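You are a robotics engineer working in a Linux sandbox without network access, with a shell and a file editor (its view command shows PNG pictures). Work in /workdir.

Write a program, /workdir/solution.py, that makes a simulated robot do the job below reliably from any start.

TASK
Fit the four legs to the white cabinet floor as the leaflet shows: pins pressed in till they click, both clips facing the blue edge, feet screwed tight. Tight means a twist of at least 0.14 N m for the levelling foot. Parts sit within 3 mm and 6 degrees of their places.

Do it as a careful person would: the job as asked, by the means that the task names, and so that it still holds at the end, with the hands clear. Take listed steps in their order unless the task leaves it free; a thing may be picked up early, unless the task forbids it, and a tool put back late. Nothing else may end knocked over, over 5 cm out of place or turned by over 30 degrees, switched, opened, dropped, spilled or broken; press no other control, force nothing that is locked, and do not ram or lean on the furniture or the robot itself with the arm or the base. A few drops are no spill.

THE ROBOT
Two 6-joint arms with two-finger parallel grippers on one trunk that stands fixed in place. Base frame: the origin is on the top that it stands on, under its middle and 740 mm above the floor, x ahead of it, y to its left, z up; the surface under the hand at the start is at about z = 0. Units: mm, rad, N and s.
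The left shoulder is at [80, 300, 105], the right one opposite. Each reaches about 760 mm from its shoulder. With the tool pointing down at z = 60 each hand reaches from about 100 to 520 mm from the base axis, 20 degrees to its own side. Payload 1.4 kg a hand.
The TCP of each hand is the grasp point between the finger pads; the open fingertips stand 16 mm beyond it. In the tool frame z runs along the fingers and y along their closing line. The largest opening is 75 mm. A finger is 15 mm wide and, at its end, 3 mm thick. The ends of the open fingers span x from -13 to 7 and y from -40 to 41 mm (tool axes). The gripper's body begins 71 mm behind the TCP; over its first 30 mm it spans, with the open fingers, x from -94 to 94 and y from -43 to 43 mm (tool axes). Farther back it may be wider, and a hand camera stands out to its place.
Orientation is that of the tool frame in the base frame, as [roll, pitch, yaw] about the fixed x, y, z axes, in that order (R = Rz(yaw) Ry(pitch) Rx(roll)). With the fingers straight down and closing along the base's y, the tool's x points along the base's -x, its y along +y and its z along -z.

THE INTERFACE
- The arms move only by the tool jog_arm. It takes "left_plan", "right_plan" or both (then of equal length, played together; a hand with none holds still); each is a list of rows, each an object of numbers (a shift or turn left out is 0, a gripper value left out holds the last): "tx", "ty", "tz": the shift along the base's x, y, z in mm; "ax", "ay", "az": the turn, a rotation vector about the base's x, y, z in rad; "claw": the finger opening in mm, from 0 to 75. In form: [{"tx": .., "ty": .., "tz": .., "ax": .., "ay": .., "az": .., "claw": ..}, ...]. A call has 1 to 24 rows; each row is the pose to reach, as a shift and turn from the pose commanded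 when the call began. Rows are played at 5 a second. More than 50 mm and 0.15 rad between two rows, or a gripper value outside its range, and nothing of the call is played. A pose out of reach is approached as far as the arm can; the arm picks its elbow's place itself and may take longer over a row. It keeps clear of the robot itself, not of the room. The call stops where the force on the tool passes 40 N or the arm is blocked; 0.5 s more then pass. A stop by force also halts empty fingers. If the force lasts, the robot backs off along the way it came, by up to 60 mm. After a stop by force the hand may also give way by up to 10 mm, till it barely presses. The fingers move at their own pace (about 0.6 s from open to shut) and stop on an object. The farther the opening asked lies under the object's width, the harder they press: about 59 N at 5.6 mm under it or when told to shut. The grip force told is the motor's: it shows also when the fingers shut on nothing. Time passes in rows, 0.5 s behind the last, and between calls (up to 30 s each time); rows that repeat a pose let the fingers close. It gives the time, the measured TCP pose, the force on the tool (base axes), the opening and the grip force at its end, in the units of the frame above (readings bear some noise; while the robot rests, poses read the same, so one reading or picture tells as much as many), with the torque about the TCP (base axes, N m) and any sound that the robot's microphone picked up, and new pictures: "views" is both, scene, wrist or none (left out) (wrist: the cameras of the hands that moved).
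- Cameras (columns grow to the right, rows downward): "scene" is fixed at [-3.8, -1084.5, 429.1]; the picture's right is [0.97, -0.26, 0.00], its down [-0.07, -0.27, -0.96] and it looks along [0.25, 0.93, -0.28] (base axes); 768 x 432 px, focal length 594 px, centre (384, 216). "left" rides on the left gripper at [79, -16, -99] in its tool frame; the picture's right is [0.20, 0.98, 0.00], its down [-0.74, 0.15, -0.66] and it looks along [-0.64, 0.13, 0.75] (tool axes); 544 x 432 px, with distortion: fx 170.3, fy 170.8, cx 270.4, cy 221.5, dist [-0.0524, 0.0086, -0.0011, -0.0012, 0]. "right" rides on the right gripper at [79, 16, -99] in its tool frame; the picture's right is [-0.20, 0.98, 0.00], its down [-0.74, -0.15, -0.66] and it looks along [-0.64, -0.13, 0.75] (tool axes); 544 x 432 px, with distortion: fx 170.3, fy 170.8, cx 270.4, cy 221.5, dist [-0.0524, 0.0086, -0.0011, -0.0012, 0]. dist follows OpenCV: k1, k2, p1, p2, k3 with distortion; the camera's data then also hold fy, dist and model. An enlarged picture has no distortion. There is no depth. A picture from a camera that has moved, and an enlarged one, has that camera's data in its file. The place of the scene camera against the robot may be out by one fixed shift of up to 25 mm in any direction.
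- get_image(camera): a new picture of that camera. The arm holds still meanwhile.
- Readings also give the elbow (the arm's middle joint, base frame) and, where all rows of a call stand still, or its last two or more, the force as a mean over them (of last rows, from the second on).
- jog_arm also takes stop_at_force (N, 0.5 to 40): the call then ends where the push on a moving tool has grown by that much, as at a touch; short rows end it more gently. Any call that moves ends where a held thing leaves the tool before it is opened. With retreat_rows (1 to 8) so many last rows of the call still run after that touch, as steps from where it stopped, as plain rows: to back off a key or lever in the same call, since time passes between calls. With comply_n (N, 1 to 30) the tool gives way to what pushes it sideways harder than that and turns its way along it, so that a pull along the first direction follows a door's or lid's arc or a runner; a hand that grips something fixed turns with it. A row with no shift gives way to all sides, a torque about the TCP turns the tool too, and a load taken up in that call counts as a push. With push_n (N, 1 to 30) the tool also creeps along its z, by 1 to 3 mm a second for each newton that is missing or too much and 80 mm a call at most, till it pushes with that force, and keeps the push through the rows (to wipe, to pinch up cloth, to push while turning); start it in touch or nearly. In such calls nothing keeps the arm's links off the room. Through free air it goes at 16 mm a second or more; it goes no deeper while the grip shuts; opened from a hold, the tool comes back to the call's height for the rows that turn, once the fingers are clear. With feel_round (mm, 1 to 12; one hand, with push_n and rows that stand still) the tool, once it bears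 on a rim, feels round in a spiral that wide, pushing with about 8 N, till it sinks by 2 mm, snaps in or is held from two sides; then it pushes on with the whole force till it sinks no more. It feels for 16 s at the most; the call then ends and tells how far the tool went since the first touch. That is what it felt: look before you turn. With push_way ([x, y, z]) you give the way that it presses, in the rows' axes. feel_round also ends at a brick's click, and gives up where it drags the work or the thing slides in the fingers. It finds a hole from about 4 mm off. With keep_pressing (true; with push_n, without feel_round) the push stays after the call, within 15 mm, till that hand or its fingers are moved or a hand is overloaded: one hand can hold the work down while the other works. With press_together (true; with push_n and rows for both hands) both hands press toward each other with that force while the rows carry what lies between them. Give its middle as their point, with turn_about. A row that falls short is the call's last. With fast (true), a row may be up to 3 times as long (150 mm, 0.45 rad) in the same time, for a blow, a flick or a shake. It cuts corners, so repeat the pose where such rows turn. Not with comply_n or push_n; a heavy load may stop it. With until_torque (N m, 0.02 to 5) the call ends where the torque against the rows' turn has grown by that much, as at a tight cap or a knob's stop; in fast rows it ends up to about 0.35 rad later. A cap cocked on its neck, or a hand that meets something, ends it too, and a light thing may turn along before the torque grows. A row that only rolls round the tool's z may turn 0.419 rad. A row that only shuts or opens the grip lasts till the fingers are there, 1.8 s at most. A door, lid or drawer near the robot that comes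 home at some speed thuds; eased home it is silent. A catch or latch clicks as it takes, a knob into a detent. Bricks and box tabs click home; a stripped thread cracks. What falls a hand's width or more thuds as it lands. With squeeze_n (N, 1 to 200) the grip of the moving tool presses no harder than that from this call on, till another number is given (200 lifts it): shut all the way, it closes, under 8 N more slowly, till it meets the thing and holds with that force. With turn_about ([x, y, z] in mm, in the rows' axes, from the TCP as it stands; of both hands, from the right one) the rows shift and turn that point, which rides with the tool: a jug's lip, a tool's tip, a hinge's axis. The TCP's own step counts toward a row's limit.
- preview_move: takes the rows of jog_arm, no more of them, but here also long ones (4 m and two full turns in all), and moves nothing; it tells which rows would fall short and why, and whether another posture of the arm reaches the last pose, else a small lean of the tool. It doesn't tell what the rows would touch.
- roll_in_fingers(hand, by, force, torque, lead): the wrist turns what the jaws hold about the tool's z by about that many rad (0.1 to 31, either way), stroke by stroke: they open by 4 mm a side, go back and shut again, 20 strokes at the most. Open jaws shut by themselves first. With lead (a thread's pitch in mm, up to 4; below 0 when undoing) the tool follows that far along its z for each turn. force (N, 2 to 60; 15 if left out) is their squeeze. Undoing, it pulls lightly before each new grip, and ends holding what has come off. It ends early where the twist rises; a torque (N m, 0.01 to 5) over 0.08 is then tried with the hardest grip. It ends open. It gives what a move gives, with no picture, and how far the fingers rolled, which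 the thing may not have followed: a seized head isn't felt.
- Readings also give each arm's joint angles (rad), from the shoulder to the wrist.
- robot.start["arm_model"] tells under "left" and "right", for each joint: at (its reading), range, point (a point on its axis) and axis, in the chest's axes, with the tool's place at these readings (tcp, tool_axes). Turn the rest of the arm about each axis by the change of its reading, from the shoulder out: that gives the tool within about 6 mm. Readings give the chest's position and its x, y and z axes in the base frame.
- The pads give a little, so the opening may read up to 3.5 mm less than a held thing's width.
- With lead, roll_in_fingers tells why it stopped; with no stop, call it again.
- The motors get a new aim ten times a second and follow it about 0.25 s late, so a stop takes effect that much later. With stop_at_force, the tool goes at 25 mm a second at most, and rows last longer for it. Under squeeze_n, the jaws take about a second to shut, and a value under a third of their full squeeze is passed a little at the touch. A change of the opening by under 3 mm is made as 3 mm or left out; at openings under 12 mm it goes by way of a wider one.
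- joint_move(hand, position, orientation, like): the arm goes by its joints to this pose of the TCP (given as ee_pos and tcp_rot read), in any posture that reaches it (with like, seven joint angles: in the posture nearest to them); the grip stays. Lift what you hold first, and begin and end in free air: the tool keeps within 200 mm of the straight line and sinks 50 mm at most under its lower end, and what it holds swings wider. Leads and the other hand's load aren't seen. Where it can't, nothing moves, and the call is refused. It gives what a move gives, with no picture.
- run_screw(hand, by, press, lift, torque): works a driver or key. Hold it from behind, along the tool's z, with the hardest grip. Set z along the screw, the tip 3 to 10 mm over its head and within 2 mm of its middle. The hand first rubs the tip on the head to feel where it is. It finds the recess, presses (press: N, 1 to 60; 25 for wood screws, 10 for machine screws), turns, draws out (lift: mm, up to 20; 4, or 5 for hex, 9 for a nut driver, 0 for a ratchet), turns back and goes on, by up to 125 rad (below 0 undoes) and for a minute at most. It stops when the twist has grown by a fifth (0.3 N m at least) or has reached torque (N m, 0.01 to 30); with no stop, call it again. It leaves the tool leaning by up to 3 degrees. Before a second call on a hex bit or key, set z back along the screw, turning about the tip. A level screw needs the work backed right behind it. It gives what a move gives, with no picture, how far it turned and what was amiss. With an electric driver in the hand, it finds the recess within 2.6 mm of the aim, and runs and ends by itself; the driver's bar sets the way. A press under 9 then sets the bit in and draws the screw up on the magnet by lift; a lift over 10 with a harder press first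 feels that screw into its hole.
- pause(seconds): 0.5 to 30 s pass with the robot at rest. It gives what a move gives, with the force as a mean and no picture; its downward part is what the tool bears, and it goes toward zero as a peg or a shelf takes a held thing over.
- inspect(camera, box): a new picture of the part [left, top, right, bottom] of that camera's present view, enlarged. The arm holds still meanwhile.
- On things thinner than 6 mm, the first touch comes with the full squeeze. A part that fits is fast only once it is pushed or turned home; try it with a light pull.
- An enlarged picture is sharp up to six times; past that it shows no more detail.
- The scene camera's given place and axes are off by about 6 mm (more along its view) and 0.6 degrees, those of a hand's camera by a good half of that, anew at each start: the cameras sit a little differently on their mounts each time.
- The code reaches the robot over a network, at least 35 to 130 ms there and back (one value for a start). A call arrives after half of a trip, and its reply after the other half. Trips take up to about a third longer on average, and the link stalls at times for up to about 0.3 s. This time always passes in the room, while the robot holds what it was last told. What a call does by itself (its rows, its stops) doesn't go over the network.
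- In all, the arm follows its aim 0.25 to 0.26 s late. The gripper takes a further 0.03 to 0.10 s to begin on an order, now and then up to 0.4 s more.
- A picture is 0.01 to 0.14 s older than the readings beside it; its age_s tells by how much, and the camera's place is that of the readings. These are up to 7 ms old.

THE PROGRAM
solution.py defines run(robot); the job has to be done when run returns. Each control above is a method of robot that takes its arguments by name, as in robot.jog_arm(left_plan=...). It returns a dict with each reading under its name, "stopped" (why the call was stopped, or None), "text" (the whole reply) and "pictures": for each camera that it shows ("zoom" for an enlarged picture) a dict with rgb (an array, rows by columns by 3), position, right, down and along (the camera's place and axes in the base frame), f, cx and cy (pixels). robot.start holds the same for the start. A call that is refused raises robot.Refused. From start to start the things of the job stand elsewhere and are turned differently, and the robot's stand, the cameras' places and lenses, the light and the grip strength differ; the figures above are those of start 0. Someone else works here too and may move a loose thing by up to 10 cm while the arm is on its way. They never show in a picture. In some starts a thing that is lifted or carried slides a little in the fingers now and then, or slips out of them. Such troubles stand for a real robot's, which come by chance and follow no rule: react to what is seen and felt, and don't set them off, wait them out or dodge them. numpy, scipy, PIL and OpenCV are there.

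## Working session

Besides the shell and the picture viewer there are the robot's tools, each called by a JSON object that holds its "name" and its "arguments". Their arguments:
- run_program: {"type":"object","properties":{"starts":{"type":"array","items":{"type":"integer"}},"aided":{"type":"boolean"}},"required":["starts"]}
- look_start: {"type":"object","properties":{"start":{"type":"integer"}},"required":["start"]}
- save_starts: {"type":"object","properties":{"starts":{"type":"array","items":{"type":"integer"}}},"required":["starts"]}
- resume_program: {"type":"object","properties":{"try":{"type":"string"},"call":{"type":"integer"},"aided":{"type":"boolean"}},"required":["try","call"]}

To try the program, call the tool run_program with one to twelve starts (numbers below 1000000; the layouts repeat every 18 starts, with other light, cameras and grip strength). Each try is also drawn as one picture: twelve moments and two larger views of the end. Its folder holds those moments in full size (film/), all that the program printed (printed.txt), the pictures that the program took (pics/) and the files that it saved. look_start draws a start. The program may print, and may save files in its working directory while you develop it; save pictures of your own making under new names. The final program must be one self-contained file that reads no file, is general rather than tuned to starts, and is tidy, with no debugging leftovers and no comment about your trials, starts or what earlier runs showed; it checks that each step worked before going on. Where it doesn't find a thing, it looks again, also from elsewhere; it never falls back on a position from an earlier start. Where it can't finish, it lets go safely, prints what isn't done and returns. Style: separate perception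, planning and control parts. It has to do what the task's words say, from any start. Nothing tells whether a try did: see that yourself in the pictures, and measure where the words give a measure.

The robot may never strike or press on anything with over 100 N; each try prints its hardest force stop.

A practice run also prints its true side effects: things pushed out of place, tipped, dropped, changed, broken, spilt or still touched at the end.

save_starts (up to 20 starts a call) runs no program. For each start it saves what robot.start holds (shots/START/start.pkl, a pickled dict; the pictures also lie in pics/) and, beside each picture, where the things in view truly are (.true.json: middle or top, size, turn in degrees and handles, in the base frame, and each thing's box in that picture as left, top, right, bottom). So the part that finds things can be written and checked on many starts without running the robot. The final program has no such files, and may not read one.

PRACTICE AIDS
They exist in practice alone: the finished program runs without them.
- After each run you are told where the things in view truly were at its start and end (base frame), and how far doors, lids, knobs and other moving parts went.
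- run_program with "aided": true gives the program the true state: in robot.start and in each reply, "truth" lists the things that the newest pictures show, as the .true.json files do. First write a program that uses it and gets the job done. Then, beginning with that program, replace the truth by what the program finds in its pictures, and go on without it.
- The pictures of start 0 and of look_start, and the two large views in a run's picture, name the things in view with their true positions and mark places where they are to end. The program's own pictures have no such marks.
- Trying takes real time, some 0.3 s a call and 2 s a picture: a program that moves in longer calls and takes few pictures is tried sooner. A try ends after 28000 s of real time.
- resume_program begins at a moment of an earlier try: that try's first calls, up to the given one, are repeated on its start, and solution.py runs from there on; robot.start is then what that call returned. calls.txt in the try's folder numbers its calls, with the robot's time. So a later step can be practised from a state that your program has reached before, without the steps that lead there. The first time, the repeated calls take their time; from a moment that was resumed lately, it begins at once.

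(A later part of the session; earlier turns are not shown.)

```bash
cd /workdir && cat src/50_planning.py
```

```text
# ======================================================================================
# Planning
# ======================================================================================

YAWS = np.radians(np.arange(0, 360, 10))
LEANS = np.radians([0, 10, 20, 30, 38])
OPENING = 18.0  # of the fingers beyond a part's width
HOVER = 13.0  # of a held part over the leg while both are looked at
CLIP_LEAD = np.radians(4)  # by which a clip is set ahead, as turning the foot drags it round a little
CLIP_TOLERANCE = np.radians(3)
WIDEST = 75.0  # opening of the fingers
STRADDLE = 85.0  # from the hand at a clip up to where it is clear of the foot
BACK_OFF = 35.0  # of the open hand along the tool, before and after a grip
LIFT = 22.0  # of a part as it is taken up
LOW_LEANS = np.radians([-38, 47])  # as far as the hand can lean with its fingertips at the table
DETOUR = 30.0  # the cost of setting a part down to take it anew


def backed(hand, far):
    return shifted(hand, -far * hand[..., :3, 2])


def polar_pose(kinematics, azimuth, radius, height, lean, yaw=0.0):
    place = np.r_[kinematics.base + radius * np.array([np.cos(azimuth), np.sin(azimuth)]), height]
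    return pose(hand_axes(azimuth + yaw, lean), place)


def lookout(kinematics, azimuth):
    """The joints of a folded arm that looks out over the table, well above all that stands on it."""
    return kinematics.solve(polar_pose(kinematics, azimuth, 190, 200, np.radians(20)))[0]


def parked(kinematics):
    return lookout(kinematics, np.radians(40) * kinematics.sign)


def cheapest_way(graph):
    """The nodes that lead from node 0 to node 1, or None."""
    before, way = dijkstra(graph, directed=False, indices=1, return_predecessors=True)[1], [0]
    while way[-1] != 1:
        if before[way[-1]] < 0:
            return None
        way.append(before[way[-1]])
    return way


class Space:
    """The room that one hand has, with its opening and what it holds, among the things of the scene."""

    REACHES = np.array([330, 330, 280, 190, 190, 100])  # mm per rad, by which each joint moves the hand

    def __init__(self, scene, kinematics, other, gap, held=None, but=None, but_leg=None):
        self.scene, self.kinematics, self.held = scene, kinematics, held
        self.cloud = hand_cloud(gap, kinematics.sign)
        if held is not None:
            points = carry(held.frame, np.vstack([held.kind.shape.corners, np.zeros(3)]))
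            self.cloud = np.vstack([self.cloud, np.c_[points, np.zeros(len(points))]])
        posts = [post for part in scene.parts(but_leg) if part is not but for post in part.posts]
        posts += [(*place[:2], RACK_RADIUS, RACK_TOP) for place in scene.racks]
        posts += [(*base + (0, side), 45, 15) for base in scene.bases for side in (-70, 0, 70)]
        posts += [(*np.mean(scene.bases, 0) * [0.1, 1], 60, 600), (*other.base, 70, 600)]
        posts += [(*other.true_pose(parked(other))[:2, 3], 105, 600)]
        self.posts = np.array(posts, np.float32)

    def distance(self, points):
        """From points to the nearest thing; all things count as solid down to the table."""
        scene, z = self.scene, points[..., 2]
        if scene.ground is None:
            out = z - scene.TALLEST
        else:
            depth = scene.ground.at(scene.ground.depth, points)
            out = np.minimum(z, np.maximum(-depth, z - np.clip(1.5 * depth, scene.TALLEST, 140)))
        if scene.board is not None:
            local = np.abs(carry(inverse(scene.board), points))
            out = np.minimum(out, np.maximum(local[..., :2].max(-1) - BOARD_HALF - 1, z - BOARD_TOP))
        if scene.leaflet is not None:
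            local = carry(inverse(scene.leaflet), points)
            before = local @ unit(np.cross(LEAFLET.SLOPE, [0, 1, 0]))
            out = np.minimum(out, np.max([before, np.abs(local[..., 1]) - LEAFLET.HALF, z - LEAFLET.SLOPE[2]], 0))
        x, y, z = np.moveaxis(points, -1, 0).astype(np.float32)
        for px, py, radius, top in self.posts:
            if x.min() - 90 < px + radius and px - radius < x.max() + 90 and y.min() - 90 < py + radius \
                    and py - radius < y.max() + 90:
                out = np.minimum(out, np.maximum(np.hypot(x - px, y - py) - radius, z - top))
        return out

    def clearance(self, q):
        """The least gap to things and to the robot's own body, for each row of joint readings."""
        links = self.kinematics.true_links(q)
        joints, hand = self.kinematics.joint_lines(links)[0], links[:, 5] @ self.kinematics.tool
        forearm = np.stack([joints[:, 3], (joints[:, 2] + joints[:, 3]) / 2], 1)
        camera = carry(hand, np.array([[70, -18 * self.kinematics.sign, -129]]))
        bulk = carry(hand, np.vstack([lattice(0, (-35, 35), 10), lattice(-60, (-45, 45), -60),
                                      lattice(0, (-45, 45), -70), [-44, 0, -150]]))
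        foot, shoulder, elbow = joints[:, None, 0] * [1, 1, 0], joints[:, None, 1], joints[:, None, 2]
        gaps = [self.distance(carry(hand, self.cloud[:, :3])) - self.cloud[:, 3], self.distance(forearm) - 45,
                gap_to_segment(camera, shoulder, elbow) - 69, gap_to_segment(camera, foot, foot + 40 * UP) - 108,
                gap_to_segment(bulk, shoulder, elbow) - 54, gap_to_segment(bulk, foot, foot + 40 * UP) - 79,
                gap_to_segment(bulk, foot + (0, -75, 14), foot + (0, 75, 14)) - 58]
        return np.hstack(gaps).min(1)

    def cost(self, stages, wanted, least, push=0.0):
        """For each column of poses to be taken in turn: how awkward it is (infinite if it can't be), and its joints.

        In the first of the poses the hand has to push down with the given force.
        """
        q, room = self.kinematics.solve(np.array(stages))
        room[0] = np.minimum(room[0], self.kinematics.room(q[0] + self.kinematics.strain(q[0], push, PAD)))
        room = np.where(np.ptp(q, axis=0).max(-1) < 1, room.min(0), -1)
        out, able = np.full(len(room), np.inf), room > 0
        if able.any():
            clear = np.min([self.clearance(stage[able]) for stage in q], 0)
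            out[able] = np.where(clear < least, np.inf, 6 * np.maximum(0, 1 - clear / wanted) ** 2
                                 + np.maximum(0, 1 - room[able] / 0.15) ** 2 + 0.05 * np.abs(q[0, able, 5]))
        for hand in self.scene.shunned:
            out += 3 * np.exp(-np.min([length(difference(stage, hand)) for stage in stages], 0) / 60)
        return out, q

    def travel(self, a, b):
        """Roughly how far the hand goes between joint readings."""
        return length((a - b) * self.REACHES)

    def _shortfall(self, q, ends, at_ends, margin):
        """By how much each row lacks a margin of room; near the ends of a way, no more is asked than they have."""
        allowed = at_ends - 1.5 + 0.25 * np.maximum(0, self.travel(q[:, None], ends) - 50)
        return np.minimum(margin, allowed.min(1)) - self.clearance(q)

    def _between(self, a, b):
        return np.linspace(a, b, int(self.travel(a, b) / 8) + 2)

    def route(self, start, goal):
        """Joint readings to pass from start to goal, with as much room as can be had; None if there is no way."""
        nodes = np.vstack([start, goal, self._raised(start), self._raised(goal), self._aloft(start, goal)])
        ends, span = (nodes[:2], self.clearance(nodes[:2])), self.travel(nodes[:, None], nodes) + 25

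        @functools.cache
        def blocked(a, b, margin):
            return self._shortfall(self._between(nodes[a], nodes[b]), *ends, margin).max() > 0

        for margin in (20, 12, 6):
            usable = self._shortfall(nodes, *ends, margin) <= 0
            graph = span * np.outer(usable, usable)
            for _ in range(250):
                way = cheapest_way(graph)
                if way is None:
                    break
                step = next(((a, b) for a, b in zip(way, way[1:]) if blocked(a, b, margin)), None)
                if step is None:
                    return nodes[way]
                graph[step] = graph[step[::-1]] = 0
        return None

    def low_route(self, start, goal):
        """A route that keeps the held part close above what is under it, so that it can't fall far; None if none does."""
        ends = np.array([start, goal])
        places, nodes = self._carrying(ends)
        clear = in_batches(self.clearance, nodes, 400)
        usable = (clear > 10) | (np.arange(len(nodes)) < 2)
        places, nodes, clear = places[usable], nodes[usable], clear[usable]
        price = 1 + (places - self.scene.on_surface(places))[:, 2] / 16 + 8 * np.maximum(0, 1 - clear / 18) ** 2
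        a, b = cKDTree(places).query_pairs(30, output_type="ndarray").T
        span = self.travel(nodes[a], nodes[b])
        a, b, span = a[span < 110], b[span < 110], span[span < 110]
        for _ in range(15):
            chosen = cheapest_way(coo_matrix((span * (price[a] + price[b]), (a, b)), shape=(len(nodes),) * 2))
            if chosen is None:
                break
            way = nodes[chosen]
            for _ in range(2):
                way[1:-1] = (way[:-2] + 2 * way[1:-1] + way[2:]) / 4
            fine = np.vstack([self._between(*step) for step in zip(way, way[1:])])
            tight = fine[self._shortfall(fine, ends, clear[:2], 9) > 0]
            if not len(tight):
                return way
            price[np.take(chosen, self.travel(tight[:, None], way).argmin(1))] *= 2
        return None

    def _carrying(self, ends):
        """The held part's places and the joints, at both ends and on a grid over which the hand turns between them."""
        base, hands = self.kinematics.base, self.kinematics.true_pose(ends)
        places = (hands @ self.held.frame)[:, :3, 3]
        low, high = places.min(0) - 110, places.max(0) + (110, 110, 25)
        grid = lattice(np.arange(low[0], high[0], 16), np.arange(low[1], high[1], 16), np.arange(18, high[2], 18))
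        grid = grid[self.distance(grid) > 12]
        far = length(grid[:, None, :2] - places[:, :2]) + 1e-6
        share = far[:, 0] / far.sum(1)
        yaws = np.array([yaw_of(hand @ pose(TOOL_DOWN)) for hand in hands])
        twists = wrapped(yaws - bearing(places[:, :2] - base))
        first, last = turn(np.outer(-yaws, UP)) @ hands[:, :3, :3]
        axes = (turn(np.outer(bearing(grid[:, :2] - base) + np.interp(share, (0, 1), twists), UP))
                @ turn(np.outer(share, turn_vector(last @ first.T))) @ first)
        q, room = self.kinematics.solve(pose(axes, grid - axes @ self.held.place))
        return np.vstack([places, grid[room > 0]]), np.vstack([ends, q[room > 0]])

    def _raised(self, q):
        hand = self.kinematics.true_pose(q)
        poses = [backed(hand, far) for far in (25, 50, 90, 130)]
        for rise, lean in itertools.product((25, 50, 80, 115), (0, 0.3)):
            poses.append(shifted(hand, UP * rise) @ pose(turn([0, -lean, 0])))
        joints, room = self.kinematics.solve(np.array(poses))
        return joints[(room > 0) & (np.abs(joints - q).max(1) < 1.2)]

    def _aloft(self, start, goal):
        poses = []
        for q, aside in [((start + goal) / 2, 0), *itertools.product((start, goal), (0, -0.45, 0.45))]:
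            azimuth = q[0] * self.kinematics.axes[0, 2]
            twist = wrapped(yaw_of(self.kinematics.true_pose(q) @ pose(TOOL_DOWN)) - azimuth)
            poses += [polar_pose(self.kinematics, azimuth + aside, radius, height, 0.4, share * twist)
                      for radius, height in ((220, 200), (330, 170)) for share in (0, 0.5, 1)]
        joints, room = self.kinematics.solve(np.array(poses))
        return joints[room > 0]

    def rows(self, way, pace):
        """A route cut into rows, which are shorter where things are near; the hand lingers at the bends."""
        fine = np.vstack([self._between(a, b) for a, b in zip(way, way[1:])])
        runs = np.diff(fine, axis=0) * self.REACHES
        steps = length(runs) / np.clip(1.2 * self.clearance(fine[1:]), 10, pace)
        bends = np.flatnonzero(length(runs[1:-1]) < 1e-9) + 1
        steps[bends] = length(unit(runs[bends + 1]) - unit(runs[bends - 1]))
        spent = np.r_[0, np.cumsum(steps + 1e-9)]
        marks = np.linspace(0, spent[-1], int(np.ceil(spent[-1])) + 1)[1:]
        return np.stack([np.interp(marks, spent, joint) for joint in fine.T], 1)


def viewpoint(space, point, height, near, yaws=YAWS[::2]):
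    """The joints, near the given ones, that point the tool at a place from the given height."""
    grid = lattice(yaws, LEANS, (height, height + 25))
    hands = backed(pose(hand_axes(grid[:, 0], grid[:, 1]), point), ((grid[:, 2] - point[2]) / np.cos(grid[:, 1]))[:, None])
    cost, q = space.cost([hands], 30, 10)
    cost += 2 * grid[:, 1] + (grid[:, 2] - height) / 50 + space.travel(q[0], near) / 200
    return q[0, cost.argmin()] if np.isfinite(cost.min()) else None


def calibration_poses(space):
    """Joints for looking at the floor in varied postures."""
    kinematics = space.kinematics
    for x, y, z, yaw, lean in ((-30, 40, 140, 0, 10), (-40, 30, 120, 70, 0), (-40, 30, 120, -70, 0), (0, 0, 130, 0, 25),
                               (-60, 100, 125, 0, -5)):
        place = space.scene.board[:3, 3] + (x, y * kinematics.sign, z)
        azimuth = bearing(place[:2] - kinematics.base)
        cost, q = space.cost([pose(hand_axes(azimuth + np.radians(yaw), np.radians(lean) + LEANS), place)], 30, 12)
        if np.isfinite(cost).any():
            yield q[0, np.isfinite(cost).argmax()]


def search_places(scene, first):
    """Places from which to look for parts: the given one, if any, and others about the floor."""
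    places = list(scene.board[:3, 3] + lattice((-30, 90, -150), (230, -230, 0), 0))
    return places if first is None else [first] + sorted(places, key=lambda place: length(place - first))


def tip_depth(lean):
    """How far the fingertips reach below the middle of the pads."""
    return 8 * abs(np.cos(lean)) + 7 * abs(np.sin(lean))


@dataclass(frozen=True)
class Grasp:
    """A way to hold a kind of part, leaning from its axis. A clip's plate is turned by twist from the camera's side."""
    kind: Kind
    lean: float
    twist: float = 0.0
    opening: float = OPENING
    fallen: bool = False
    shallow: float = 0.0  # how far short of the part's axis the pads stay

    @property
    def awkwardness(self):
        return 3 * max(self.lean, -2 * self.lean) + 0.5 * abs(np.sin(self.twist)) + (OPENING - self.opening) / 3

    @property
    def width(self):
        on_plate = abs(np.sin(self.twist)) > 0.9
        return self.kind.width + (CLIP_FACE - CLIP.width / 2) * on_plate

    @property
    def widest(self):
        """The most that may come between the fingers."""
        return max(self.width, 2 * self.kind.shape.radius * self.fallen)

    @property
    def gap(self):
        return self.widest + self.opening

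    @property
    def hold(self):
        """The height on the part at which the pads take it; from below, that is its widest place."""
        if abs(self.lean) > 1.75:
            return np.mean(max(self.kind.shape.solids)[1:])
        return max(self.kind.hold, tip_depth(self.lean) + 3.5)

    @property
    def grip(self):
        """The part's pose in the tool frame."""
        axes, middle = hand_axes(self.twist, self.lean), [(self.kind.width - self.width) / 2, 0, self.hold]
        return inverse(backed(pose(axes, middle - axes @ PAD), self.shallow))


def grasps(part, openings=(OPENING, 9)):
    kind, tilt, leans = part.kind, part.tilt, np.r_[LEANS, np.radians([-6, -14, 46])]
    if not tilt:
        twists = np.radians((0, -20, 20, 90, 180, 270) if kind is CLIP else (0,))
        return [Grasp(kind, *way) for way in itertools.product(leans, twists, openings)]
    out = []
    for slant, side, opening in itertools.product(np.radians([-38, -30, -15, 0, 15, 30, 40, 47]), (1, -1), openings):
        grasp = Grasp(kind, wrapped(slant + side * tilt), 0.0, opening, True)
        height = (kind.resting(tilt) @ [0, 0, grasp.hold, 1])[2]
        out.append(replace(grasp, shallow=max(0, tip_depth(slant) + 2 - height) / np.cos(slant)))
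    return out


def lean_of(grip):
    """The lean of the hand that has a held part upright."""
    return np.arctan2(-grip[0, 2], -grip[2, 2])


def hand_poses(kind, grip, frame):
    """The hand's poses that have a held part at a frame: any turn about its axis will do for round parts."""
    return frame @ upright(np.zeros(3), np.zeros(1) if kind is CLIP else YAWS) @ inverse(grip)


def plan_pick(space, grasp, frame):
    """The least awkward pose of the hand at a loose part, as (cost, pose)."""
    hands = hand_poses(grasp.kind, grasp.grip, frame)
    stages = [hands, backed(hands, BACK_OFF / 2), backed(hands, BACK_OFF), shifted(hands, LIFT * UP)]
    cost = space.cost(stages, 14, 1.5 if grasp.fallen else 2.5)[0] + 10 * np.abs(hands[:, 2, 1])
    return cost.min(), hands[cost.argmin()]


def plan_set_down(space, held, near):
    """The hand's pose that leaves a held part on a free place, as upright as can be; None if there is none.

    A part that can't be stood up is laid so that the hand can take it from the side of its top next.
    """
    scene, kind, middle = space.scene, held.kind, space.scene.board[:3, 3]
    places = scene.on_surface(middle + lattice(np.arange(-240, 241, 30), np.arange(-360, 361, 30), 0))
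    rims = scene.on_surface((places[:, None] + ring(45, 0, 8)).reshape(-1, 3))[:, 2].reshape(-1, 8)
    places = places[(space.distance(places + 45 * UP) > 44) & (np.ptp(rims, axis=1) == 0)]
    radius = length(places[:, :2] - space.kinematics.base)
    remote = (length(places - near) + length(places - middle) + 3 * np.abs(radius - 320)) / 300
    leans = np.unique(np.clip(np.r_[lean_of(held.frame), np.radians(np.arange(-40, 50, 6))], *LOW_LEANS))
    grid = lattice(YAWS[::2], leans)
    loads = pose(hand_axes(grid[:, 0], grid[:, 1])) @ held.frame
    loads[:, :3, 3] = -loads[:, :3, 2] * kind.shape.height / 2
    loads[:, 2, 3] -= carry(loads, kind.shape.corners)[..., 2].min(1)
    tilts = tilt_of(loads)
    unsteady = np.abs(tilts[:, None] - np.abs(np.radians(kind.tilts + (0,) * (kind is not PIN)))).min(1)
    tops = unit(loads[:, :3, 2] * [1, 1, 0])
    axes = hand_axes(bearing(-tops), LOW_LEANS[1])
    anew = pose(axes, tops * (kind.hold - kind.shape.height / 2) + 16 * UP - axes @ PAD)
    options = [(np.inf, None)]
    for index in np.argsort(remote)[:14]:
        hands = shifted(loads, places[index]) @ inverse(held.frame)
        cost = space.cost([hands, backed(hands, BACK_OFF), shifted(hands, LIFT * UP)], 14, 1.5)[0]
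        afterward = space.cost([shifted(backed(anew, far), places[index]) for far in (0, BACK_OFF)], 14, 1.5)[0]
        cost += remote[index] + 15 * tilts + 8 * unsteady + 20 * (unsteady > 0.3) + (tilts > 0.3) * np.minimum(afterward, 15)
        options.append((cost.min(), hands[cost.argmin()]))
    return min(options, key=lambda option: option[0])[1]


def hover_pose(kind, grip, hand):
    """From the hand with the part home, the pose above it in which the camera sees the mouth past the part."""
    hand = shifted(hand, UP * (kind.clear + HOVER - (hand @ grip)[..., 2, 3].mean()))
    eye = carry(hand, np.array([[79.0, 0, -99]]))[..., 0, :] - (hand @ grip)[..., :3, 3]
    rise = kind.clear + HOVER - (kind.host.seat + kind.host.shape.height if kind.host else BOARD_TOP)
    aside, above = length(eye[..., :2]), eye[..., 2] + rise
    solids = [(CLIP_FACE, 0, 0)] if kind is CLIP else kind.shape.solids
    shadow = np.min([(aside * (low + rise) - radius * above) / np.maximum(above - low - rise, 1)
                     for radius, low, _ in solids], 0)
    return shifted(hand, -unit(eye * [1, 1, 0]) * np.maximum(0, 11 - shadow)[..., None])


def plan_fit(space, kind, grip, hole):
    """The least awkward pose of the hand with the part home on a leg, as (cost, pose)."""
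    hands = hand_poses(kind, grip, space.scene.on_leg(hole, THREAD_START if kind is FOOT else kind.seat))
    if kind is not PIN and not -0.33 < lean_of(grip) < 0.87:
        return np.inf, hands[0]
    hover = hover_pose(kind, grip, hands)
    above = pose(hands[:, :3, :3], np.c_[hands[:, :2, 3], hover[:, 2, 3] + 6])
    cost = space.cost([hands, above, hover, backed(hands, BACK_OFF)], 14, 3, 30 if kind is PIN else 8)[0]
    return cost.min(), hands[cost.argmin()]


def plan_fetch(scene, spaces, kind, hole):
    """Which part to take for a leg and how, so that the other parts suit the other legs: (arm, part, grasp) or None.

    spaces: for each arm, a function that gives its Space; the first arm is preferred.
    """
    holes, parts = scene.open_holes(kind), [part for part in scene.loose if part.kind is kind]

    @functools.cache
    def fitting(arm, grasp, leg):
        direct = plan_fit(spaces[arm](grasp.gap, but_leg=leg), kind, grasp.grip, leg)[0] + grasp.awkwardness
        return min(direct, DETOUR + 10 * abs(grasp.lean))

    costs, ways = np.zeros((len(holes), len(parts))), {}
    for column, part in enumerate(parts):
        picks = [(plan_pick(spaces[arm](grasp.gap, but=part), grasp, part.frame)[0] + 0.3 * rank, arm, grasp)
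                 for rank, arm in enumerate(spaces) for grasp in grasps(part)]
        for row, leg in enumerate(holes):
            options = [(cost + fitting(arm, grasp, leg), arm, grasp) for cost, arm, grasp in picks if np.isfinite(cost)]
            if options:
                cost, arm, grasp = min(options, key=lambda option: option[0])
                costs[row, column] = cost + length(part.place - scene.on_leg(leg, 0)[:3, 3]) / 400 - 1000 * (1 + (leg == hole))
                ways[row, column] = arm, part, grasp
    return next((ways.get(pair) for pair in zip(*linear_sum_assignment(costs)) if holes[pair[0]] == hole), None)


def plan_strokes(space, hole):
    """How to turn a foot: (cost, grip, first yaw, angle of a clockwise stroke)."""
    best = (np.inf, None, 0.0, 0.0)
    step, place = YAWS[1], space.scene.on_leg(hole, FOOT.seat)
    for grasp in grasps(Part(FOOT, place), [OPENING]):
        hands = hand_poses(FOOT, grasp.grip, upright(place[:3, 3]))
        cost, q = space.cost([hands, shifted(hands, UP * 11), backed(shifted(hands, UP * 10), 25)], 10, 6, 33)
        joined = np.isfinite(cost) & np.isfinite(np.roll(cost, 1)) & (np.abs(q[0] - np.roll(q[0], 1, 0)).max(1) < 0.5)
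        for first in range(len(YAWS)):
            count = np.argmin(np.r_[joined[first - np.arange(18)], False])
            if count >= 4:
                total = 12 / count + 1.3 * grasp.awkwardness + cost[first - np.arange(count + 1)].mean()
                best = min(best, (total, grasp.grip, YAWS[first], count * step), key=lambda plan: plan[0])
    return best


def plan_press(space, point):
    """The least awkward pose of the hand with its fingertips on a point, as (cost, pose)."""
    grid = lattice(YAWS, LEANS)
    hands = backed(pose(hand_axes(grid[:, 0], grid[:, 1]), point), FINGERTIPS[2])
    cost = space.cost([hands, backed(hands, BACK_OFF)], 14, 3, 37)[0] + 6 * grid[:, 1]
    return cost.min(), hands[cost.argmin()]


def plan_drag(space, leg, begin, end):
    """How to turn a clip between two yaws with the inner face of one open finger on its plate.

    Returns (cost, the hand's pose in the frame of the leg turned with the clip).
    """
    grid = lattice((-np.pi / 2, np.pi / 2), LEANS)
    axes = hand_axes(grid[:, 0], grid[:, 1])
    holds = pose(axes, [WIDEST / 2 - CLIP_FACE, 0, CLIP.seat + 9] - axes @ PAD)
    hands = [upright(leg[:3, 3], yaw) @ holds for yaw in (begin, end)]
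    cost = space.cost(hands + [shifted(hand, UP * STRADDLE) for hand in hands], 14, 3)[0] + 4 * grid[:, 1]
    return cost.min(), holds[cost.argmin()]
```

```bash
cd /workdir && grep -n -B9 -A6 "fell short" runs/029_start319/out.txt | cut -c1-220 | head -70; grep -n -B6 -A8 "STOPPED" runs/029_start321/out.txt | cut -c1-220 | head -60
```

```text
857-  ~5 [361.6 -30.2 119. ]y-40 miss [ 2.5  1.  11.1  0.5 -1.7 -0. ] push 0.0 F [2.2 0.6 3.7] Tz 0.07 gap 48.4   
858-  fingers 68 -> 67.6 0.0N  
859-  ~8 [364.2 -33.2 119.4]y130 miss [ 0.5  0.1  1.2  0.2  0.1 -0.4] push 0.0 F [-0.8 -1.6  0. ] Tz 0.03 gap 67.6   
860-  fingers 0 -> 49.0 50.7N  
861-  ~5 [360.8 -33.2 108.2]y130 miss [ -2.9   0.1 -10.   -0.8   1.1   0.1] push 33 F [-1.4 -2.3 24.9] Tz 0.0 gap 49.0   
862-  ~25 [361.7 -33.4 118.3]y60 miss [  0.9  -3.   11.5  -0.1  -1.6 100.2] push 33 F [-0.6  0.9  0.9] Tz 0.0 gap 49.0   stopped in row 11 (right hand): the torque grew by the amount asked; the commanded pose is now the 
863-  fingers 68 -> 68.0 0.0N  
864-  ~4 [362.1 -36.8 105.9]y130 miss [ -1.7  -3.5 -11.7  -2.   -0.4  -0.2] push 0.0 F [-0.2  0.9  1.8] Tz -0.03 gap 68.0   
865-  ~2 [360.9 -35.5 104.9]y130 miss [ -2.8  -2.2 -12.7  -2.1  -0.4   0.1] push 0.0 F [-0.3 -0.3  0.1] Tz -0.02 gap 68.0   
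866:  SETBACK the right hand met something (it fell short)
867: recover the right hand met something (it fell short) foot [c546 t890 r2257]
868-  v138 wide [360.9 -35.5 104.9]y130
869-  TRUTH socket[210,150,25]t0y-133 tube[196,-20,63]t0y-32 clip[204,150,49]t0y-91 socket[197,-20,25]t0y-127 tube[210,150,63]t0y-156 clip[190,-21,49]t0y-90 socket[367,-33,25]t0y-138 tube[380,136,63]t0y160 socket[380,136
870- screw 2 [c547 t890 r2258]
871-  ~6 [368.4 -39.  154. ]y110 miss [ 0.6 -0.   3.1  0.3 -0.2  0. ] push 0.0 F [-4.4 -3.6 -3.3] Tz 0.03 gap 68.0   
872-  see_on_leg foot 2 [c548 t893 r2262]
873-   v139 foot sup 0.75 n 164 at [365.8 -31.4  79.2]  d [ 0.6 -0.6  0.3 -0.1  0.2  0. ] 0.2s foot:[380, 136] z[79, 118] t0 y-71
874-   -> [365.8 -31.4  79.2]y-4
875-  ~1 [369.9 -40.2 147.9]y110 miss [ 1.4 -0.6 -2.9 -0.3 -0.1 -0.4] push 0.0 F [1.6 1.  2. ] Tz -0.03 gap 68.0   
876-  ~4 [365.1 -33.1 116.4]y110 miss [-1.2  0.4 -1.3 -0.2  0.5 -0.1] push 0.0 F [1.1 1.4 0.9] Tz 0.02 gap 68.0   
877-  fingers 0 -> 48.8 50.8N  
878-  ~5 [361.7 -34.3 106.8]y110 miss [ -4.6  -0.8 -10.8  -0.8   1.6   0.2] push 33 F [-0.3 -0.1 27. ] Tz 0.0 gap 48.8   
879-  ~22 [362.1 -33.3 115.7]y90 miss [ -2.   -3.   10.2  -0.1  -1.1 130.1] push 33 F [0.4 0.4 4. ] Tz 0.01 gap 48.8   stopped in row 4 (right hand): the torque grew by the amount asked; the commanded pose is now the mea
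880-  fingers 68 -> 68.0 0.0N  
881-  ~1 [363.4 -36.3 107.8]y110 miss [-2.9 -2.8 -9.7 -1.3  0.9 -0.2] push 0.0 F [ 0.2 -0.4 -0.1] Tz -0.03 gap 68.0   
882-  ~2 [362.8 -36.6 108.6]y110 miss [-3.5 -3.1 -8.9 -1.5  1.  -0.2] push 0.0 F [ 0.2 -0.4 -0.6] Tz 0.0 gap 68.0   
883:  SETBACK the right hand met something (it fell short)
884: recover the right hand met something (it fell short) foot [c557 t904 r2307]
885-  v140 wide [362.8 -36.6 108.6]y110
886-  TRUTH socket[210,150,25]t0y-133 tube[196,-20,63]t0y-32 clip[204,150,49]t0y-91 socket[197,-20,25]t0y-127 tube[210,150,63]t0y-156 clip[190,-21,49]t0y-90 socket[367,-33,25]t0y-138 tube[380,136,63]t0y160 socket[380,136
887- screw 2 [c558 t904 r2308]
888-  ~5 [365.5 -38.7 154.8]y90 miss [ 0.6  0.9  4.   0.4 -0.2  0.4] push 0.0 F [ 0.9 -0.7 -0.7] Tz 0.01 gap 68.0   
889-  see_on_leg foot 2 [c559 t906 r2311]
890-   v141 foot sup 0.80 n 173 at [366.  -31.2  79.8]  d [ 0.8 -0.4  1.  -0.1  0.2  0. ] 0.1s foot:[380, 136] z[79, 118] t0 y-71
891-   -> [366.  -31.2  79.8]y-4
892-  ~1 [366.1 -40.3 151.5]y90 miss [ 0.3 -0.4  0.7  0.2 -0.3  0. ] push 0.0 F [0.9 1.5 1.5] Tz -0.02 gap 68.0   
893-  ~4 [365.5 -32.2 118.7]y90 miss [-0.3  1.3  1.3  0.2 -0.3  0.1] push 0.0 F [0.2 0.1 1.1] Tz 0.04 gap 68.0   
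894-  fingers 0 -> 48.8 51.0N  
895-  ~5 [362.7 -34.1 106.5]y90 miss [ -3.   -0.7 -11.   -0.9   1.6   0. ] push 33 F [ 0.2  0.5 27. ] Tz -0.02 gap 48.8   
896-  ~19 [363.8 -34.1 117.6]y84 miss [ -0.3  -4.   12.2  -0.6  -1.3 124. ] push 33 F [ 0.1 -0.3  1.8] Tz -0.05 gap 48.8   stopped in row 3 (right hand): the torque grew by the amount asked; the commanded pose is now the
897-  fingers 68 -> 68.0 0.1N  
898-  ~1 [364.1 -34.7 106. ]y90 miss [ -1.7  -1.3 -11.4  -1.2   1.9  -0.1] push 0.0 F [-0.2 -0.6 -0.8] Tz -0.06 gap 68.0   
899-  ~2 [364.9 -32.8 106.5]y90 miss [ -0.8   0.6 -10.9  -1.1   1.3   0.1] push 0.0 F [0.9 0.8 0.3] Tz -0.02 gap 68.0   
900:  SETBACK the right hand met something (it fell short)
901: recover the right hand met something (it fell short) foot [c568 t916 r2346]
902-  v142 wide [364.9 -32.8 106.5]y90
903-  TRUTH socket[210,150,25]t0y-133 tube[196,-20,63]t0y-32 clip[204,150,49]t0y-91 socket[197,-20,25]t0y-127 tube[210,150,63]t0y-156 clip[190,-21,49]t0y-90 socket[367,-33,25]t0y-138 tube[381,136,63]t0y160 socket[380,136
904- screw 2 [c569 t916 r2347]
905-  ~5 [362.  -39.2 155.7]y70 miss [ 0.1 -0.2  4.9  0.3 -0.6 -0.2] push 0.0 F [-2.  -2.4 -2.3] Tz -0.02 gap 68.0   
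906-  see_on_leg foot 2 [c570 t919 r2350]
907-   v143 foot sup 0.79 n 173 at [366.4 -31.6  79.5]  d [ 1.2 -0.9  0.7 -0.1  0.  -0. ] 0.2s foot:[381, 136] z[79, 118] t0 y-71
--
916-  ~1 [363.1 -34.9 112.1]y70 miss [-2.2 -1.2 -5.3 -0.4  0.8 -0.1] push 0.0 F [ 0.5  0.5 -0.3] Tz -0.04 gap 67.6   
917-  ~1 [364.5 -35.  115.7]y70 miss [-0.8 -1.2 -1.7 -0.5  0.3 -0.1] push 0.0 F [-0.1 -0.8  0.1] Tz 0.02 gap 67.6   
918-  ~1 [366.7 -32.8 116.8]y70 miss [ 1.4  0.9 -0.6  0.1 -0.2 -0.1] push 0.0 F [0.1 1.1 0. ] Tz -0.04 gap 67.6   
919-  fingers 0 -> 48.2 51.5N  
920-  ~5 [361.5 -34.  105. ]y70 miss [ -3.9  -0.3 -12.4  -1.    1.7   0.2] push 33 F [-0.1 -0.5 25.7] Tz 0.02 gap 48.2   
921-  ~16 [364.1 -33.1 115.8]y56 miss [-0.4 -2.6 11.8 -0.  -1.4 96.2] push 33 F [-0.2  0.4  4.1] Tz -0.11 gap 48.2   stopped in row 3 (right hand): the torque grew by the amount asked; the commanded pose is now the measu
922-  fingers 68 -> 68.2 0.0N  
923-  ~1 [362.2 -35.6 103.8]y70 miss [ -3.2  -1.9 -13.5  -1.6   1.6   0. ] push 0.0 F [-1.4 -0.4 -0.9] Tz -0.03 gap 68.2   
924-  ~5 [360.3 -42.4 140.2]y70 miss [ -2.8  -2.6 -10.7  -1.5   1.3  -0.3] push 0.0 F [ 0.1 -0.5 -1.8] Tz -0.01 gap 68.2   
925:  SETBACK the right hand met something (it fell short)
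926: recover the right hand met something (it fell short) foot [c587 t939 r2428]
927-  v144 wide [360.3 -42.4 140.2]y70
928-  TRUTH socket[210,150,25]t0y-133 tube[196,-20,63]t0y-32 clip[204,150,49]t0y-91 socket[197,-20,25]t0y-127 tube[210,150,63]t0y-156 clip[190,-21,49]t0y-90 socket[367,-33,25]t0y-134 tube[381,136,63]t0y160 socket[380,136
929- screw 2 [c588 t939 r2429]
930-  ~3 [360.4 -36.8 153.9]y50 miss [ 1.   0.8  3.1  0.7 -0.8  0.3] push 0.0 F [4.  3.7 1.7] Tz -0.03 gap 68.2   
931-  see_on_leg foot 2 [c589 t941 r2431]
932-   v145 foot sup 0.80 n 174 at [366.  -30.8  80.1]  d [ 0.8 -0.   1.4 -0.1 -0.1  0. ] 0.1s foot:[381, 136] z[79, 118] t0 y-70
742-  ~5 [412.8 341.3 112.2]y80 miss [-1.7 -0.6 -6.  -0.1  1.3 -0. ] push 33 F [-3.5  0.6 30.6] Tz -0.01 gap 48.6   
743-  ~22 [413.  340.3 120.1]y63 miss [ -1.3  -4.2   9.1  -1.4   0.4 133.1] push 33 F [0.6 0.6 0.8] Tz 0.0 gap 48.6   stopped in row 4 (left hand): the torque grew by the amount asked; the commanded pose is now the measu
744-  fingers 68 -> 67.6 0.1N  
745-  ~1 [413.6 342.  114.8]y80 miss [-1.   0.2 -3.2 -0.1  0.5 -0. ] push 0.0 F [-0.4 -0.4  1.3] Tz -0.06 gap 67.6   
746-  fingers 0 -> 49.0 54.8N  
747-  ~5 [411.6 342.1 108.2]y80 miss [-3.   0.2 -9.8 -0.1  2.   0.2] push 33 F [ 0.6  0.1 29.5] Tz 0.03 gap 49.0   
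748:  STOPPED stopped in row 3 (left hand): the force on the tool passed its limit at 40 N (the readings are from after the stop); the commanded pose is now the measured one
749-  ~22 [412.  340.2 115.1]y71 miss [ -2.4  -4.3   8.1  -1.    0.4 140.5] push 33 F [3.4 0.4 7.3] Tz 0.12 gap 49.0   stopped in row 3 (left hand): the force on the tool passed its limit at 40 N (the readings are from a
750-  fingers 68 -> 68.0 0.2N  
751-  ~1 [413.  343.  110.6]y80 miss [-1.5  1.1 -7.4  0.   1.4 -0.1] push 0.0 F [-5.2 -1.  -3.2] Tz 0.0 gap 68.0   
752-  ~1 [415.7 341.2 113.1]y80 miss [ 1.1 -0.7 -4.8 -0.1  0.5 -0.3] push 0.0 F [1.4 0.9 0.3] Tz -0.02 gap 68.0   
753-  ~1 [412.8 342.6 115.3]y80 miss [-1.8  0.8 -2.6 -0.   1.3 -0. ] push 0.0 F [ 0.3 -0.6 -0.5] Tz 0.0 gap 68.0   
754-  ~1 [414.2 341.2 115.1]y80 miss [-0.4 -0.7 -2.8 -0.   0.5 -0.1] push 0.0 F [ 1.1 -0.3 -0.3] Tz -0.01 gap 68.0   
755-  fingers 0 -> 48.3 55.1N  
756-  ~5 [411.1 342.2 108.1]y80 miss [-3.5  0.3 -9.8 -0.1  1.8  0. ] push 33 F [-0.6  0.5 27.8] Tz 0.06 gap 48.3   
```

```bash
cd /workdir && cat t23.py; python t23.py 029 | cut -c1-250 | head -60
```

```text
from tools import *
import re
for run in sorted(glob.glob('runs/%s_*'%sys.argv[1])):
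    run=run[5:];job=restore(sorted(glob.glob(f'runs/{run}/job*.pkl'))[0]);K={a.side:a.kinematics for a in job.arms};out=[];prev=None;key=None
    for m in stored(run,'moves'):
        if m['push']>=30 and not m['held']:
            k=K[m['side']];R=np.array(m['rows']);P=k.true_pose(R);y=lambda p:yaw_of(p@pose(TOOL_DOWN))
            if abs(wrapped(y(P[0])-y(P[-1])))<.3: prev=m;continue
            st=m['stop'] or '';kind='B' if 'blocked' in st else 'F' if 'force on' in st else 'T' if 'torque' in st else '-'
            ang=np.degrees((y(k.true_pose(m['q0']))-y(k.true_pose(m['q']))+.3)%(2*np.pi)-.3);s2=np.degrees(abs(k.strain(R[0],m['push'],PAD)[1]))
            here=(m['side'],(P[0]@np.r_[PAD,1])[:2])
            if key is None or key[0]!=here[0] or length(key[1]-here[1])>40: out.append(f'| {m["side"][0]}{s2:.1f}:');key=here
            out.append(f'{kind}{ang:.0f}({prev["F"][2]:.0f}'+(f',{m["T"][2]:.2f})' if kind=='-' else ')'))
    print(run[-3:],' '.join(out).replace('0.','.'))
306 | l8.1: -169(28,-.01) T59(29) T5(28) | r9.7: -118(29,.08) -118(29,.12) -118(29,.14) -118(29,.23) B118(29) -97(27,.12) -98(30,.07) -98(29,.04) -98(29,.10) -98(29,.11) | l1.4: T18(27) B15(29) T12(29) T11(31) | l4.6: -179(28,.04) T6(25) T5(25) | r7.
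307 | l6.3: -179(27,.07) T7(27) T33(27) | l6.3: -179(25,.09) T2(27) T12(26) | l2.7: -150(26,.00) T21(28) T12(26) | l2.7: T144(28) T4(24)
310 | l7.7: -178(29,.10) T17(29) T14(29) | l7.0: -179(28,.04) T6(27) T8(27) | l4.2: -179(29,.10) T6(28) T5(27) | l2.9: -179(26,.11) T12(28) T9(24)
311 | l7.0: -179(26,.11) T6(27) T9(26) | r9.3: -138(28,.06) -138(28,.12) T14(29) -117(28,.07) T13(29) -118(28,.21) T11(31) -118(27,.12) T12(29) | l9.7: T11(26) T11(26) B57(27) T6(28) B59(29) -108(28,.08) T28(29) T20(30) | l3.9: -179(27,.14) T8(27) T5
312 | l8.1: -169(29,.00) -169(28,.14) T30(30) T4(28) | l7.7: -179(28,.08) T11(27) T11(29) | l4.5: -179(26,.07) T6(30) T14(27) | l3.6: -179(28,.09) T4(27) T3(26)
315 | l8.2: -138(31,.04) T6(32) T4(31) | l9.2: -129(32,-.05) T33(28) T9(31) | l4.1: -179(30,.07) T4(26) T13(26) | l5.7: -179(26,.05) T3(27) T5(29)
316 | l7.6: -179(28,.12) T3(26) T6(25) | l6.9: -179(25,.08) -179(26,.16) T31(25) T4(25) | l4.1: -179(31,.13) T8(29) T9(25) | l2.9: -179(28,.10) T25(28) T6(23)
319 | l7.9: -169(30,.04) T59(28) T15(28) | r8.8: -169(29,.14) T70(25) T20(27) T6(27) T8(27) T14(26) T4(29) T11(28) | l4.4: -179(28,.09) T7(26) T5(28) | r6.7: -179(26,.15) T8(27) T6(27)
320 | l6.8: -179(25,.07) T4(25) T13(25) | l7.0: -179(26,.13) T11(28) T7(26) | l3.0: -179(26,.11) T40(27) T15(28) | l3.3: T178(28) T4(24)
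321 | l8.0: -150(34,-.03) T17(31) F9(30) T4(28) T4(30) | l8.0: -158(29,.07) T14(29) T6(28) | l4.1: -179(29,.03) T5(31) T3(30) | l4.0: -179(28,.04) T6(30) T4(29)
322 | l8.1: -139(35,.11) T7(30) T6(30) | r1.6: B79(-0) B16(34) B18(33) T14(29) T44(-0) | l4.9: -180(34,.07) T6(30) T9(29) | r7.5: -150(32,.00) T24(30) F4(30) T4(31) T3(33)
323 | l7.2: -169(29,.02) -168(30,.12) T18(29) T13(28) | l7.0: -179(28,.09) -179(29,.12) T8(30) T10(28) | l3.5: -179(27,.08) T9(28) T7(27) | l3.1: -150(28,.02) -149(28,.14) T5(27) T4(28)
```

```bash
cd /workdir && grep -n -B4 -A4 "STOPPED" runs/029_start322/out.txt | cut -c1-260 | head -90
```

```text
904-  ~4 [411.4  -9.  117.7]y1 miss [ 2.4  1.1  4.4  0.9 -1.2 -0. ] push 0.0 F [0.9 1.4 1.1] Tz 0.04 gap 48.6   
905-  fingers 68 -> 67.8 0.2N  
906-  ~4 [414.4 -11.4 116.8]y80 miss [-0.2 -1.1 -1.8 -0.1 -0.1 -0.1] push 0.0 F [-1.5 -1.6 -0.2] Tz -0.01 gap 67.8   
907-  fingers 0 -> 48.6 52.8N  
908:  STOPPED stopped in row 6 (right hand): the arm was blocked; the commanded pose is now the measured one
909-  ~5 [414.2  -9.1 117.4]y80 miss [-0.4  1.2 -1.3 -0.   0.1  0.1] push 33 F [-0.4 -0.3 -0.2] Tz 0.0 gap 48.6   stopped in row 6 (right hand): the arm was blocked; the commanded pose is now the measured one
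910:  STOPPED stopped in row 13 (right hand): the arm was blocked; the commanded pose is now the measured one
911-  ~12 [413.9  -9.3 117.7]y1 miss [ 1.6 -1.8  0.9  1.   0.2  1.3] push 33 F [ 0.3 -0.4  0.3] Tz -0.01 gap 48.6   stopped in row 13 (right hand): the arm was blocked; the commanded pose is now the measured one
912-  fingers 68 -> 67.5 0.1N  
913-  ~4 [410.2 -12.4 112.7]y80 miss [-4.4 -2.2 -5.3 -1.1 -0.4 -0.3] push 0.0 F [-1.8 -0.4 -0.2] Tz 0.02 gap 67.5   
914-  ~1 [410.2 -12.4 112.8]y80 miss [-4.4 -2.2 -5.2 -1.1 -0.4 -0.3] push 0.0 F [-2.  -1.5 -0.9] Tz -0.02 gap 67.5   
915-  ~1 [413.1 -10.8 114.6]y80 miss [-1.5 -0.5 -3.4 -1.  -0.3  0.1] push 0.0 F [1.2 0.5 2.2] Tz -0.05 gap 67.5   
916-  ~1 [414.  -10.8 116.1]y80 miss [-0.6 -0.6 -1.9 -0.3 -0.1 -0.1] push 0.0 F [ 1.   0.2 -0.3] Tz -0.04 gap 67.5   
917-  fingers 0 -> 48.3 53.0N  
918-  ~5 [411.5 -15.2 106.9]y80 miss [ -3.1  -4.9 -11.1  -2.1   1.4  -0.2] push 33 F [ 3.4  2.7 33.6] Tz 0.1 gap 48.3   
919:  STOPPED stopped in row 3 (right hand): the arm was blocked; the commanded pose is now the measured one
920-  ~12 [413.4  -9.2 116.4]y64 miss [ 1.  -1.7 10.1  0.2 -1.7 63.5] push 33 F [-0.4 -1.4 -0.1] Tz 0.0 gap 48.3   stopped in row 3 (right hand): the arm was blocked; the commanded pose is now the measured one
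921-  fingers 68 -> 67.2 0.1N  
922-  ~1 [410.2 -15.1 106.3]y80 miss [ -4.4  -4.8 -11.5  -2.2   1.2   0.2] push 0.0 F [6.4 5.6 2.1] Tz -0.04 gap 67.2   
923-  ~2 [411.8 -14.1 109.1]y80 miss [-2.8 -3.8 -8.8 -1.8  0.7 -0.1] push 0.0 F [2.1 0.9 0.4] Tz 0.0 gap 67.2   
--
925-  ~1 [413.8 -12.4 115.5]y80 miss [-0.8 -2.1 -2.4 -0.7  0.4 -0. ] push 0.0 F [-0.2 -0.7  0.1] Tz 0.04 gap 67.2   
926-  ~1 [414.7  -8.4 119.5]y80 miss [ 0.1  1.9  1.7  0.3 -0.3  0.1] push 0.0 F [-0.8 -0.7 -0.5] Tz -0.01 gap 67.2   
927-  fingers 0 -> 49.0 53.4N  
928-  ~5 [410.9 -13.  110.2]y80 miss [-3.7 -2.7 -7.7 -1.6  0.8  0.1] push 33 F [ 0.2  1.  33. ] Tz 0.05 gap 49.0   
929:  STOPPED stopped in row 4 (right hand): the arm was blocked; the commanded pose is now the measured one
930-  ~12 [413.8  -7.7 119.9]y62 miss [ 1.5 -0.2 10.4 -0.3 -1.8 61.5] push 33 F [-1.5 -0.7 -0.5] Tz -0.02 gap 49.0   stopped in row 4 (right hand): the arm was blocked; the commanded pose is now the measured one
931-  fingers 68 -> 67.8 0.1N  
932-  ~1 [408.9 -12.6 107.9]y80 miss [-5.7 -2.4 -9.8 -2.2  1.5  0.3] push 0.0 F [-2.8 -0.6 -1.3] Tz -0.02 gap 67.8   
933-  ~2 [410.8 -12.3 109.6]y80 miss [-3.8 -2.1 -8.1 -1.9  1.1  0.1] push 0.0 F [ 0.4  0.4 -0.6] Tz 0.02 gap 67.8   
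--
942-  ~2 [413.3 -12.1 113.9]y80 miss [-1.3 -1.8 -3.7 -1.1  0.3 -0.1] push 0.0 F [0.7 1.6 0.5] Tz 0.0 gap 67.5   
943-  ~1 [413.  -11.7 115.9]y80 miss [-1.6 -1.4 -1.7 -0.3 -0.1 -0. ] push 0.0 F [2.3 2.5 1.8] Tz -0.02 gap 67.5   
944-  ~1 [411.7 -12.4 115.6]y80 miss [-2.9 -2.1 -1.9 -0.4  0.4 -0.1] push 0.0 F [ 0.4 -0.4  1.1] Tz -0.01 gap 67.5   
945-  fingers 0 -> 48.6 53.1N  
946:  STOPPED stopped in row 6 (right hand): the arm was blocked; the commanded pose is now the measured one
947-  ~5 [413.2 -11.  116.2]y80 miss [-1.4 -0.7 -1.4 -0.3  0.9 -0.1] push 33 F [ 0.3 -1.5 -0.3] Tz -0.02 gap 48.6   stopped in row 6 (right hand): the arm was blocked; the commanded pose is now the measured one
948-  ~12 [410.8  -8.8 115.7]y36 miss [-1.5 -1.2  0.   1.5  1.  36.4] push 33 F [ 1.  -0.8 -0.5] Tz 0.05 gap 48.6   stopped in row 8 (right hand): the torque grew by the amount asked; the commanded pose is now the measured one
949-  fingers 68 -> 67.8 0.0N  
950-  ~2 [412.2 -12.4 114.6]y80 miss [-2.4 -2.1 -2.7 -1.2 -0.1  0. ] push 0.0 F [-2.8 -1.3 -0.9] Tz -0.01 gap 67.8   
--
1140-  ~2 [246.6 -29.2 114.4]y130 miss [-0.3 -1.2 -3.6 -1.1  0.1  0.1] push 0.0 F [3.2 2.6 0.8] Tz -0.05 gap 68.2   
1141-  ~1 [247.  -27.9 115.4]y130 miss [ 0.2  0.1 -2.6 -0.4  0.1  0.1] push 0.0 F [1.3 1.1 0.1] Tz 0.01 gap 68.2   
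1142-  fingers 0 -> 48.3 53.2N  
1143-  ~5 [246.4 -30.3 109.6]y130 miss [-0.5 -2.3 -8.4 -1.7  0.6  0. ] push 33 F [ 0.4  1.9 30.5] Tz 0.02 gap 48.3   
1144:  STOPPED stopped in row 3 (right hand): the force on the tool passed its limit at 40 N (the readings are from after the stop); the commanded pose is now the measured one
1145-  ~22 [247.4 -29.1 117. ]y125 miss [  2.7  -2.6   8.6  -1.   -0.  145.4] push 33 F [-1.4 -0.6  0.6] Tz 0.05 gap 48.3   stopped in row 3 (right hand): the force on the tool passed its limit at 40 N (the readings are from after the stop); the commanded pose
1146-  fingers 68 -> 67.5 0.2N  
1147-  ~1 [245.8 -30.5 110.5]y130 miss [-1.  -2.5 -7.4 -1.5  0.9 -0.3] push 0.0 F [-0.9 -1.1  0.1] Tz -0.03 gap 67.5   
1148-  ~1 [245.7 -28.8 111.2]y130 miss [-1.2 -0.8 -6.7 -1.1  0.9  0. ] push 0.0 F [ 0.4  0.  -0.7] Tz 0.0 gap 67.5   
```

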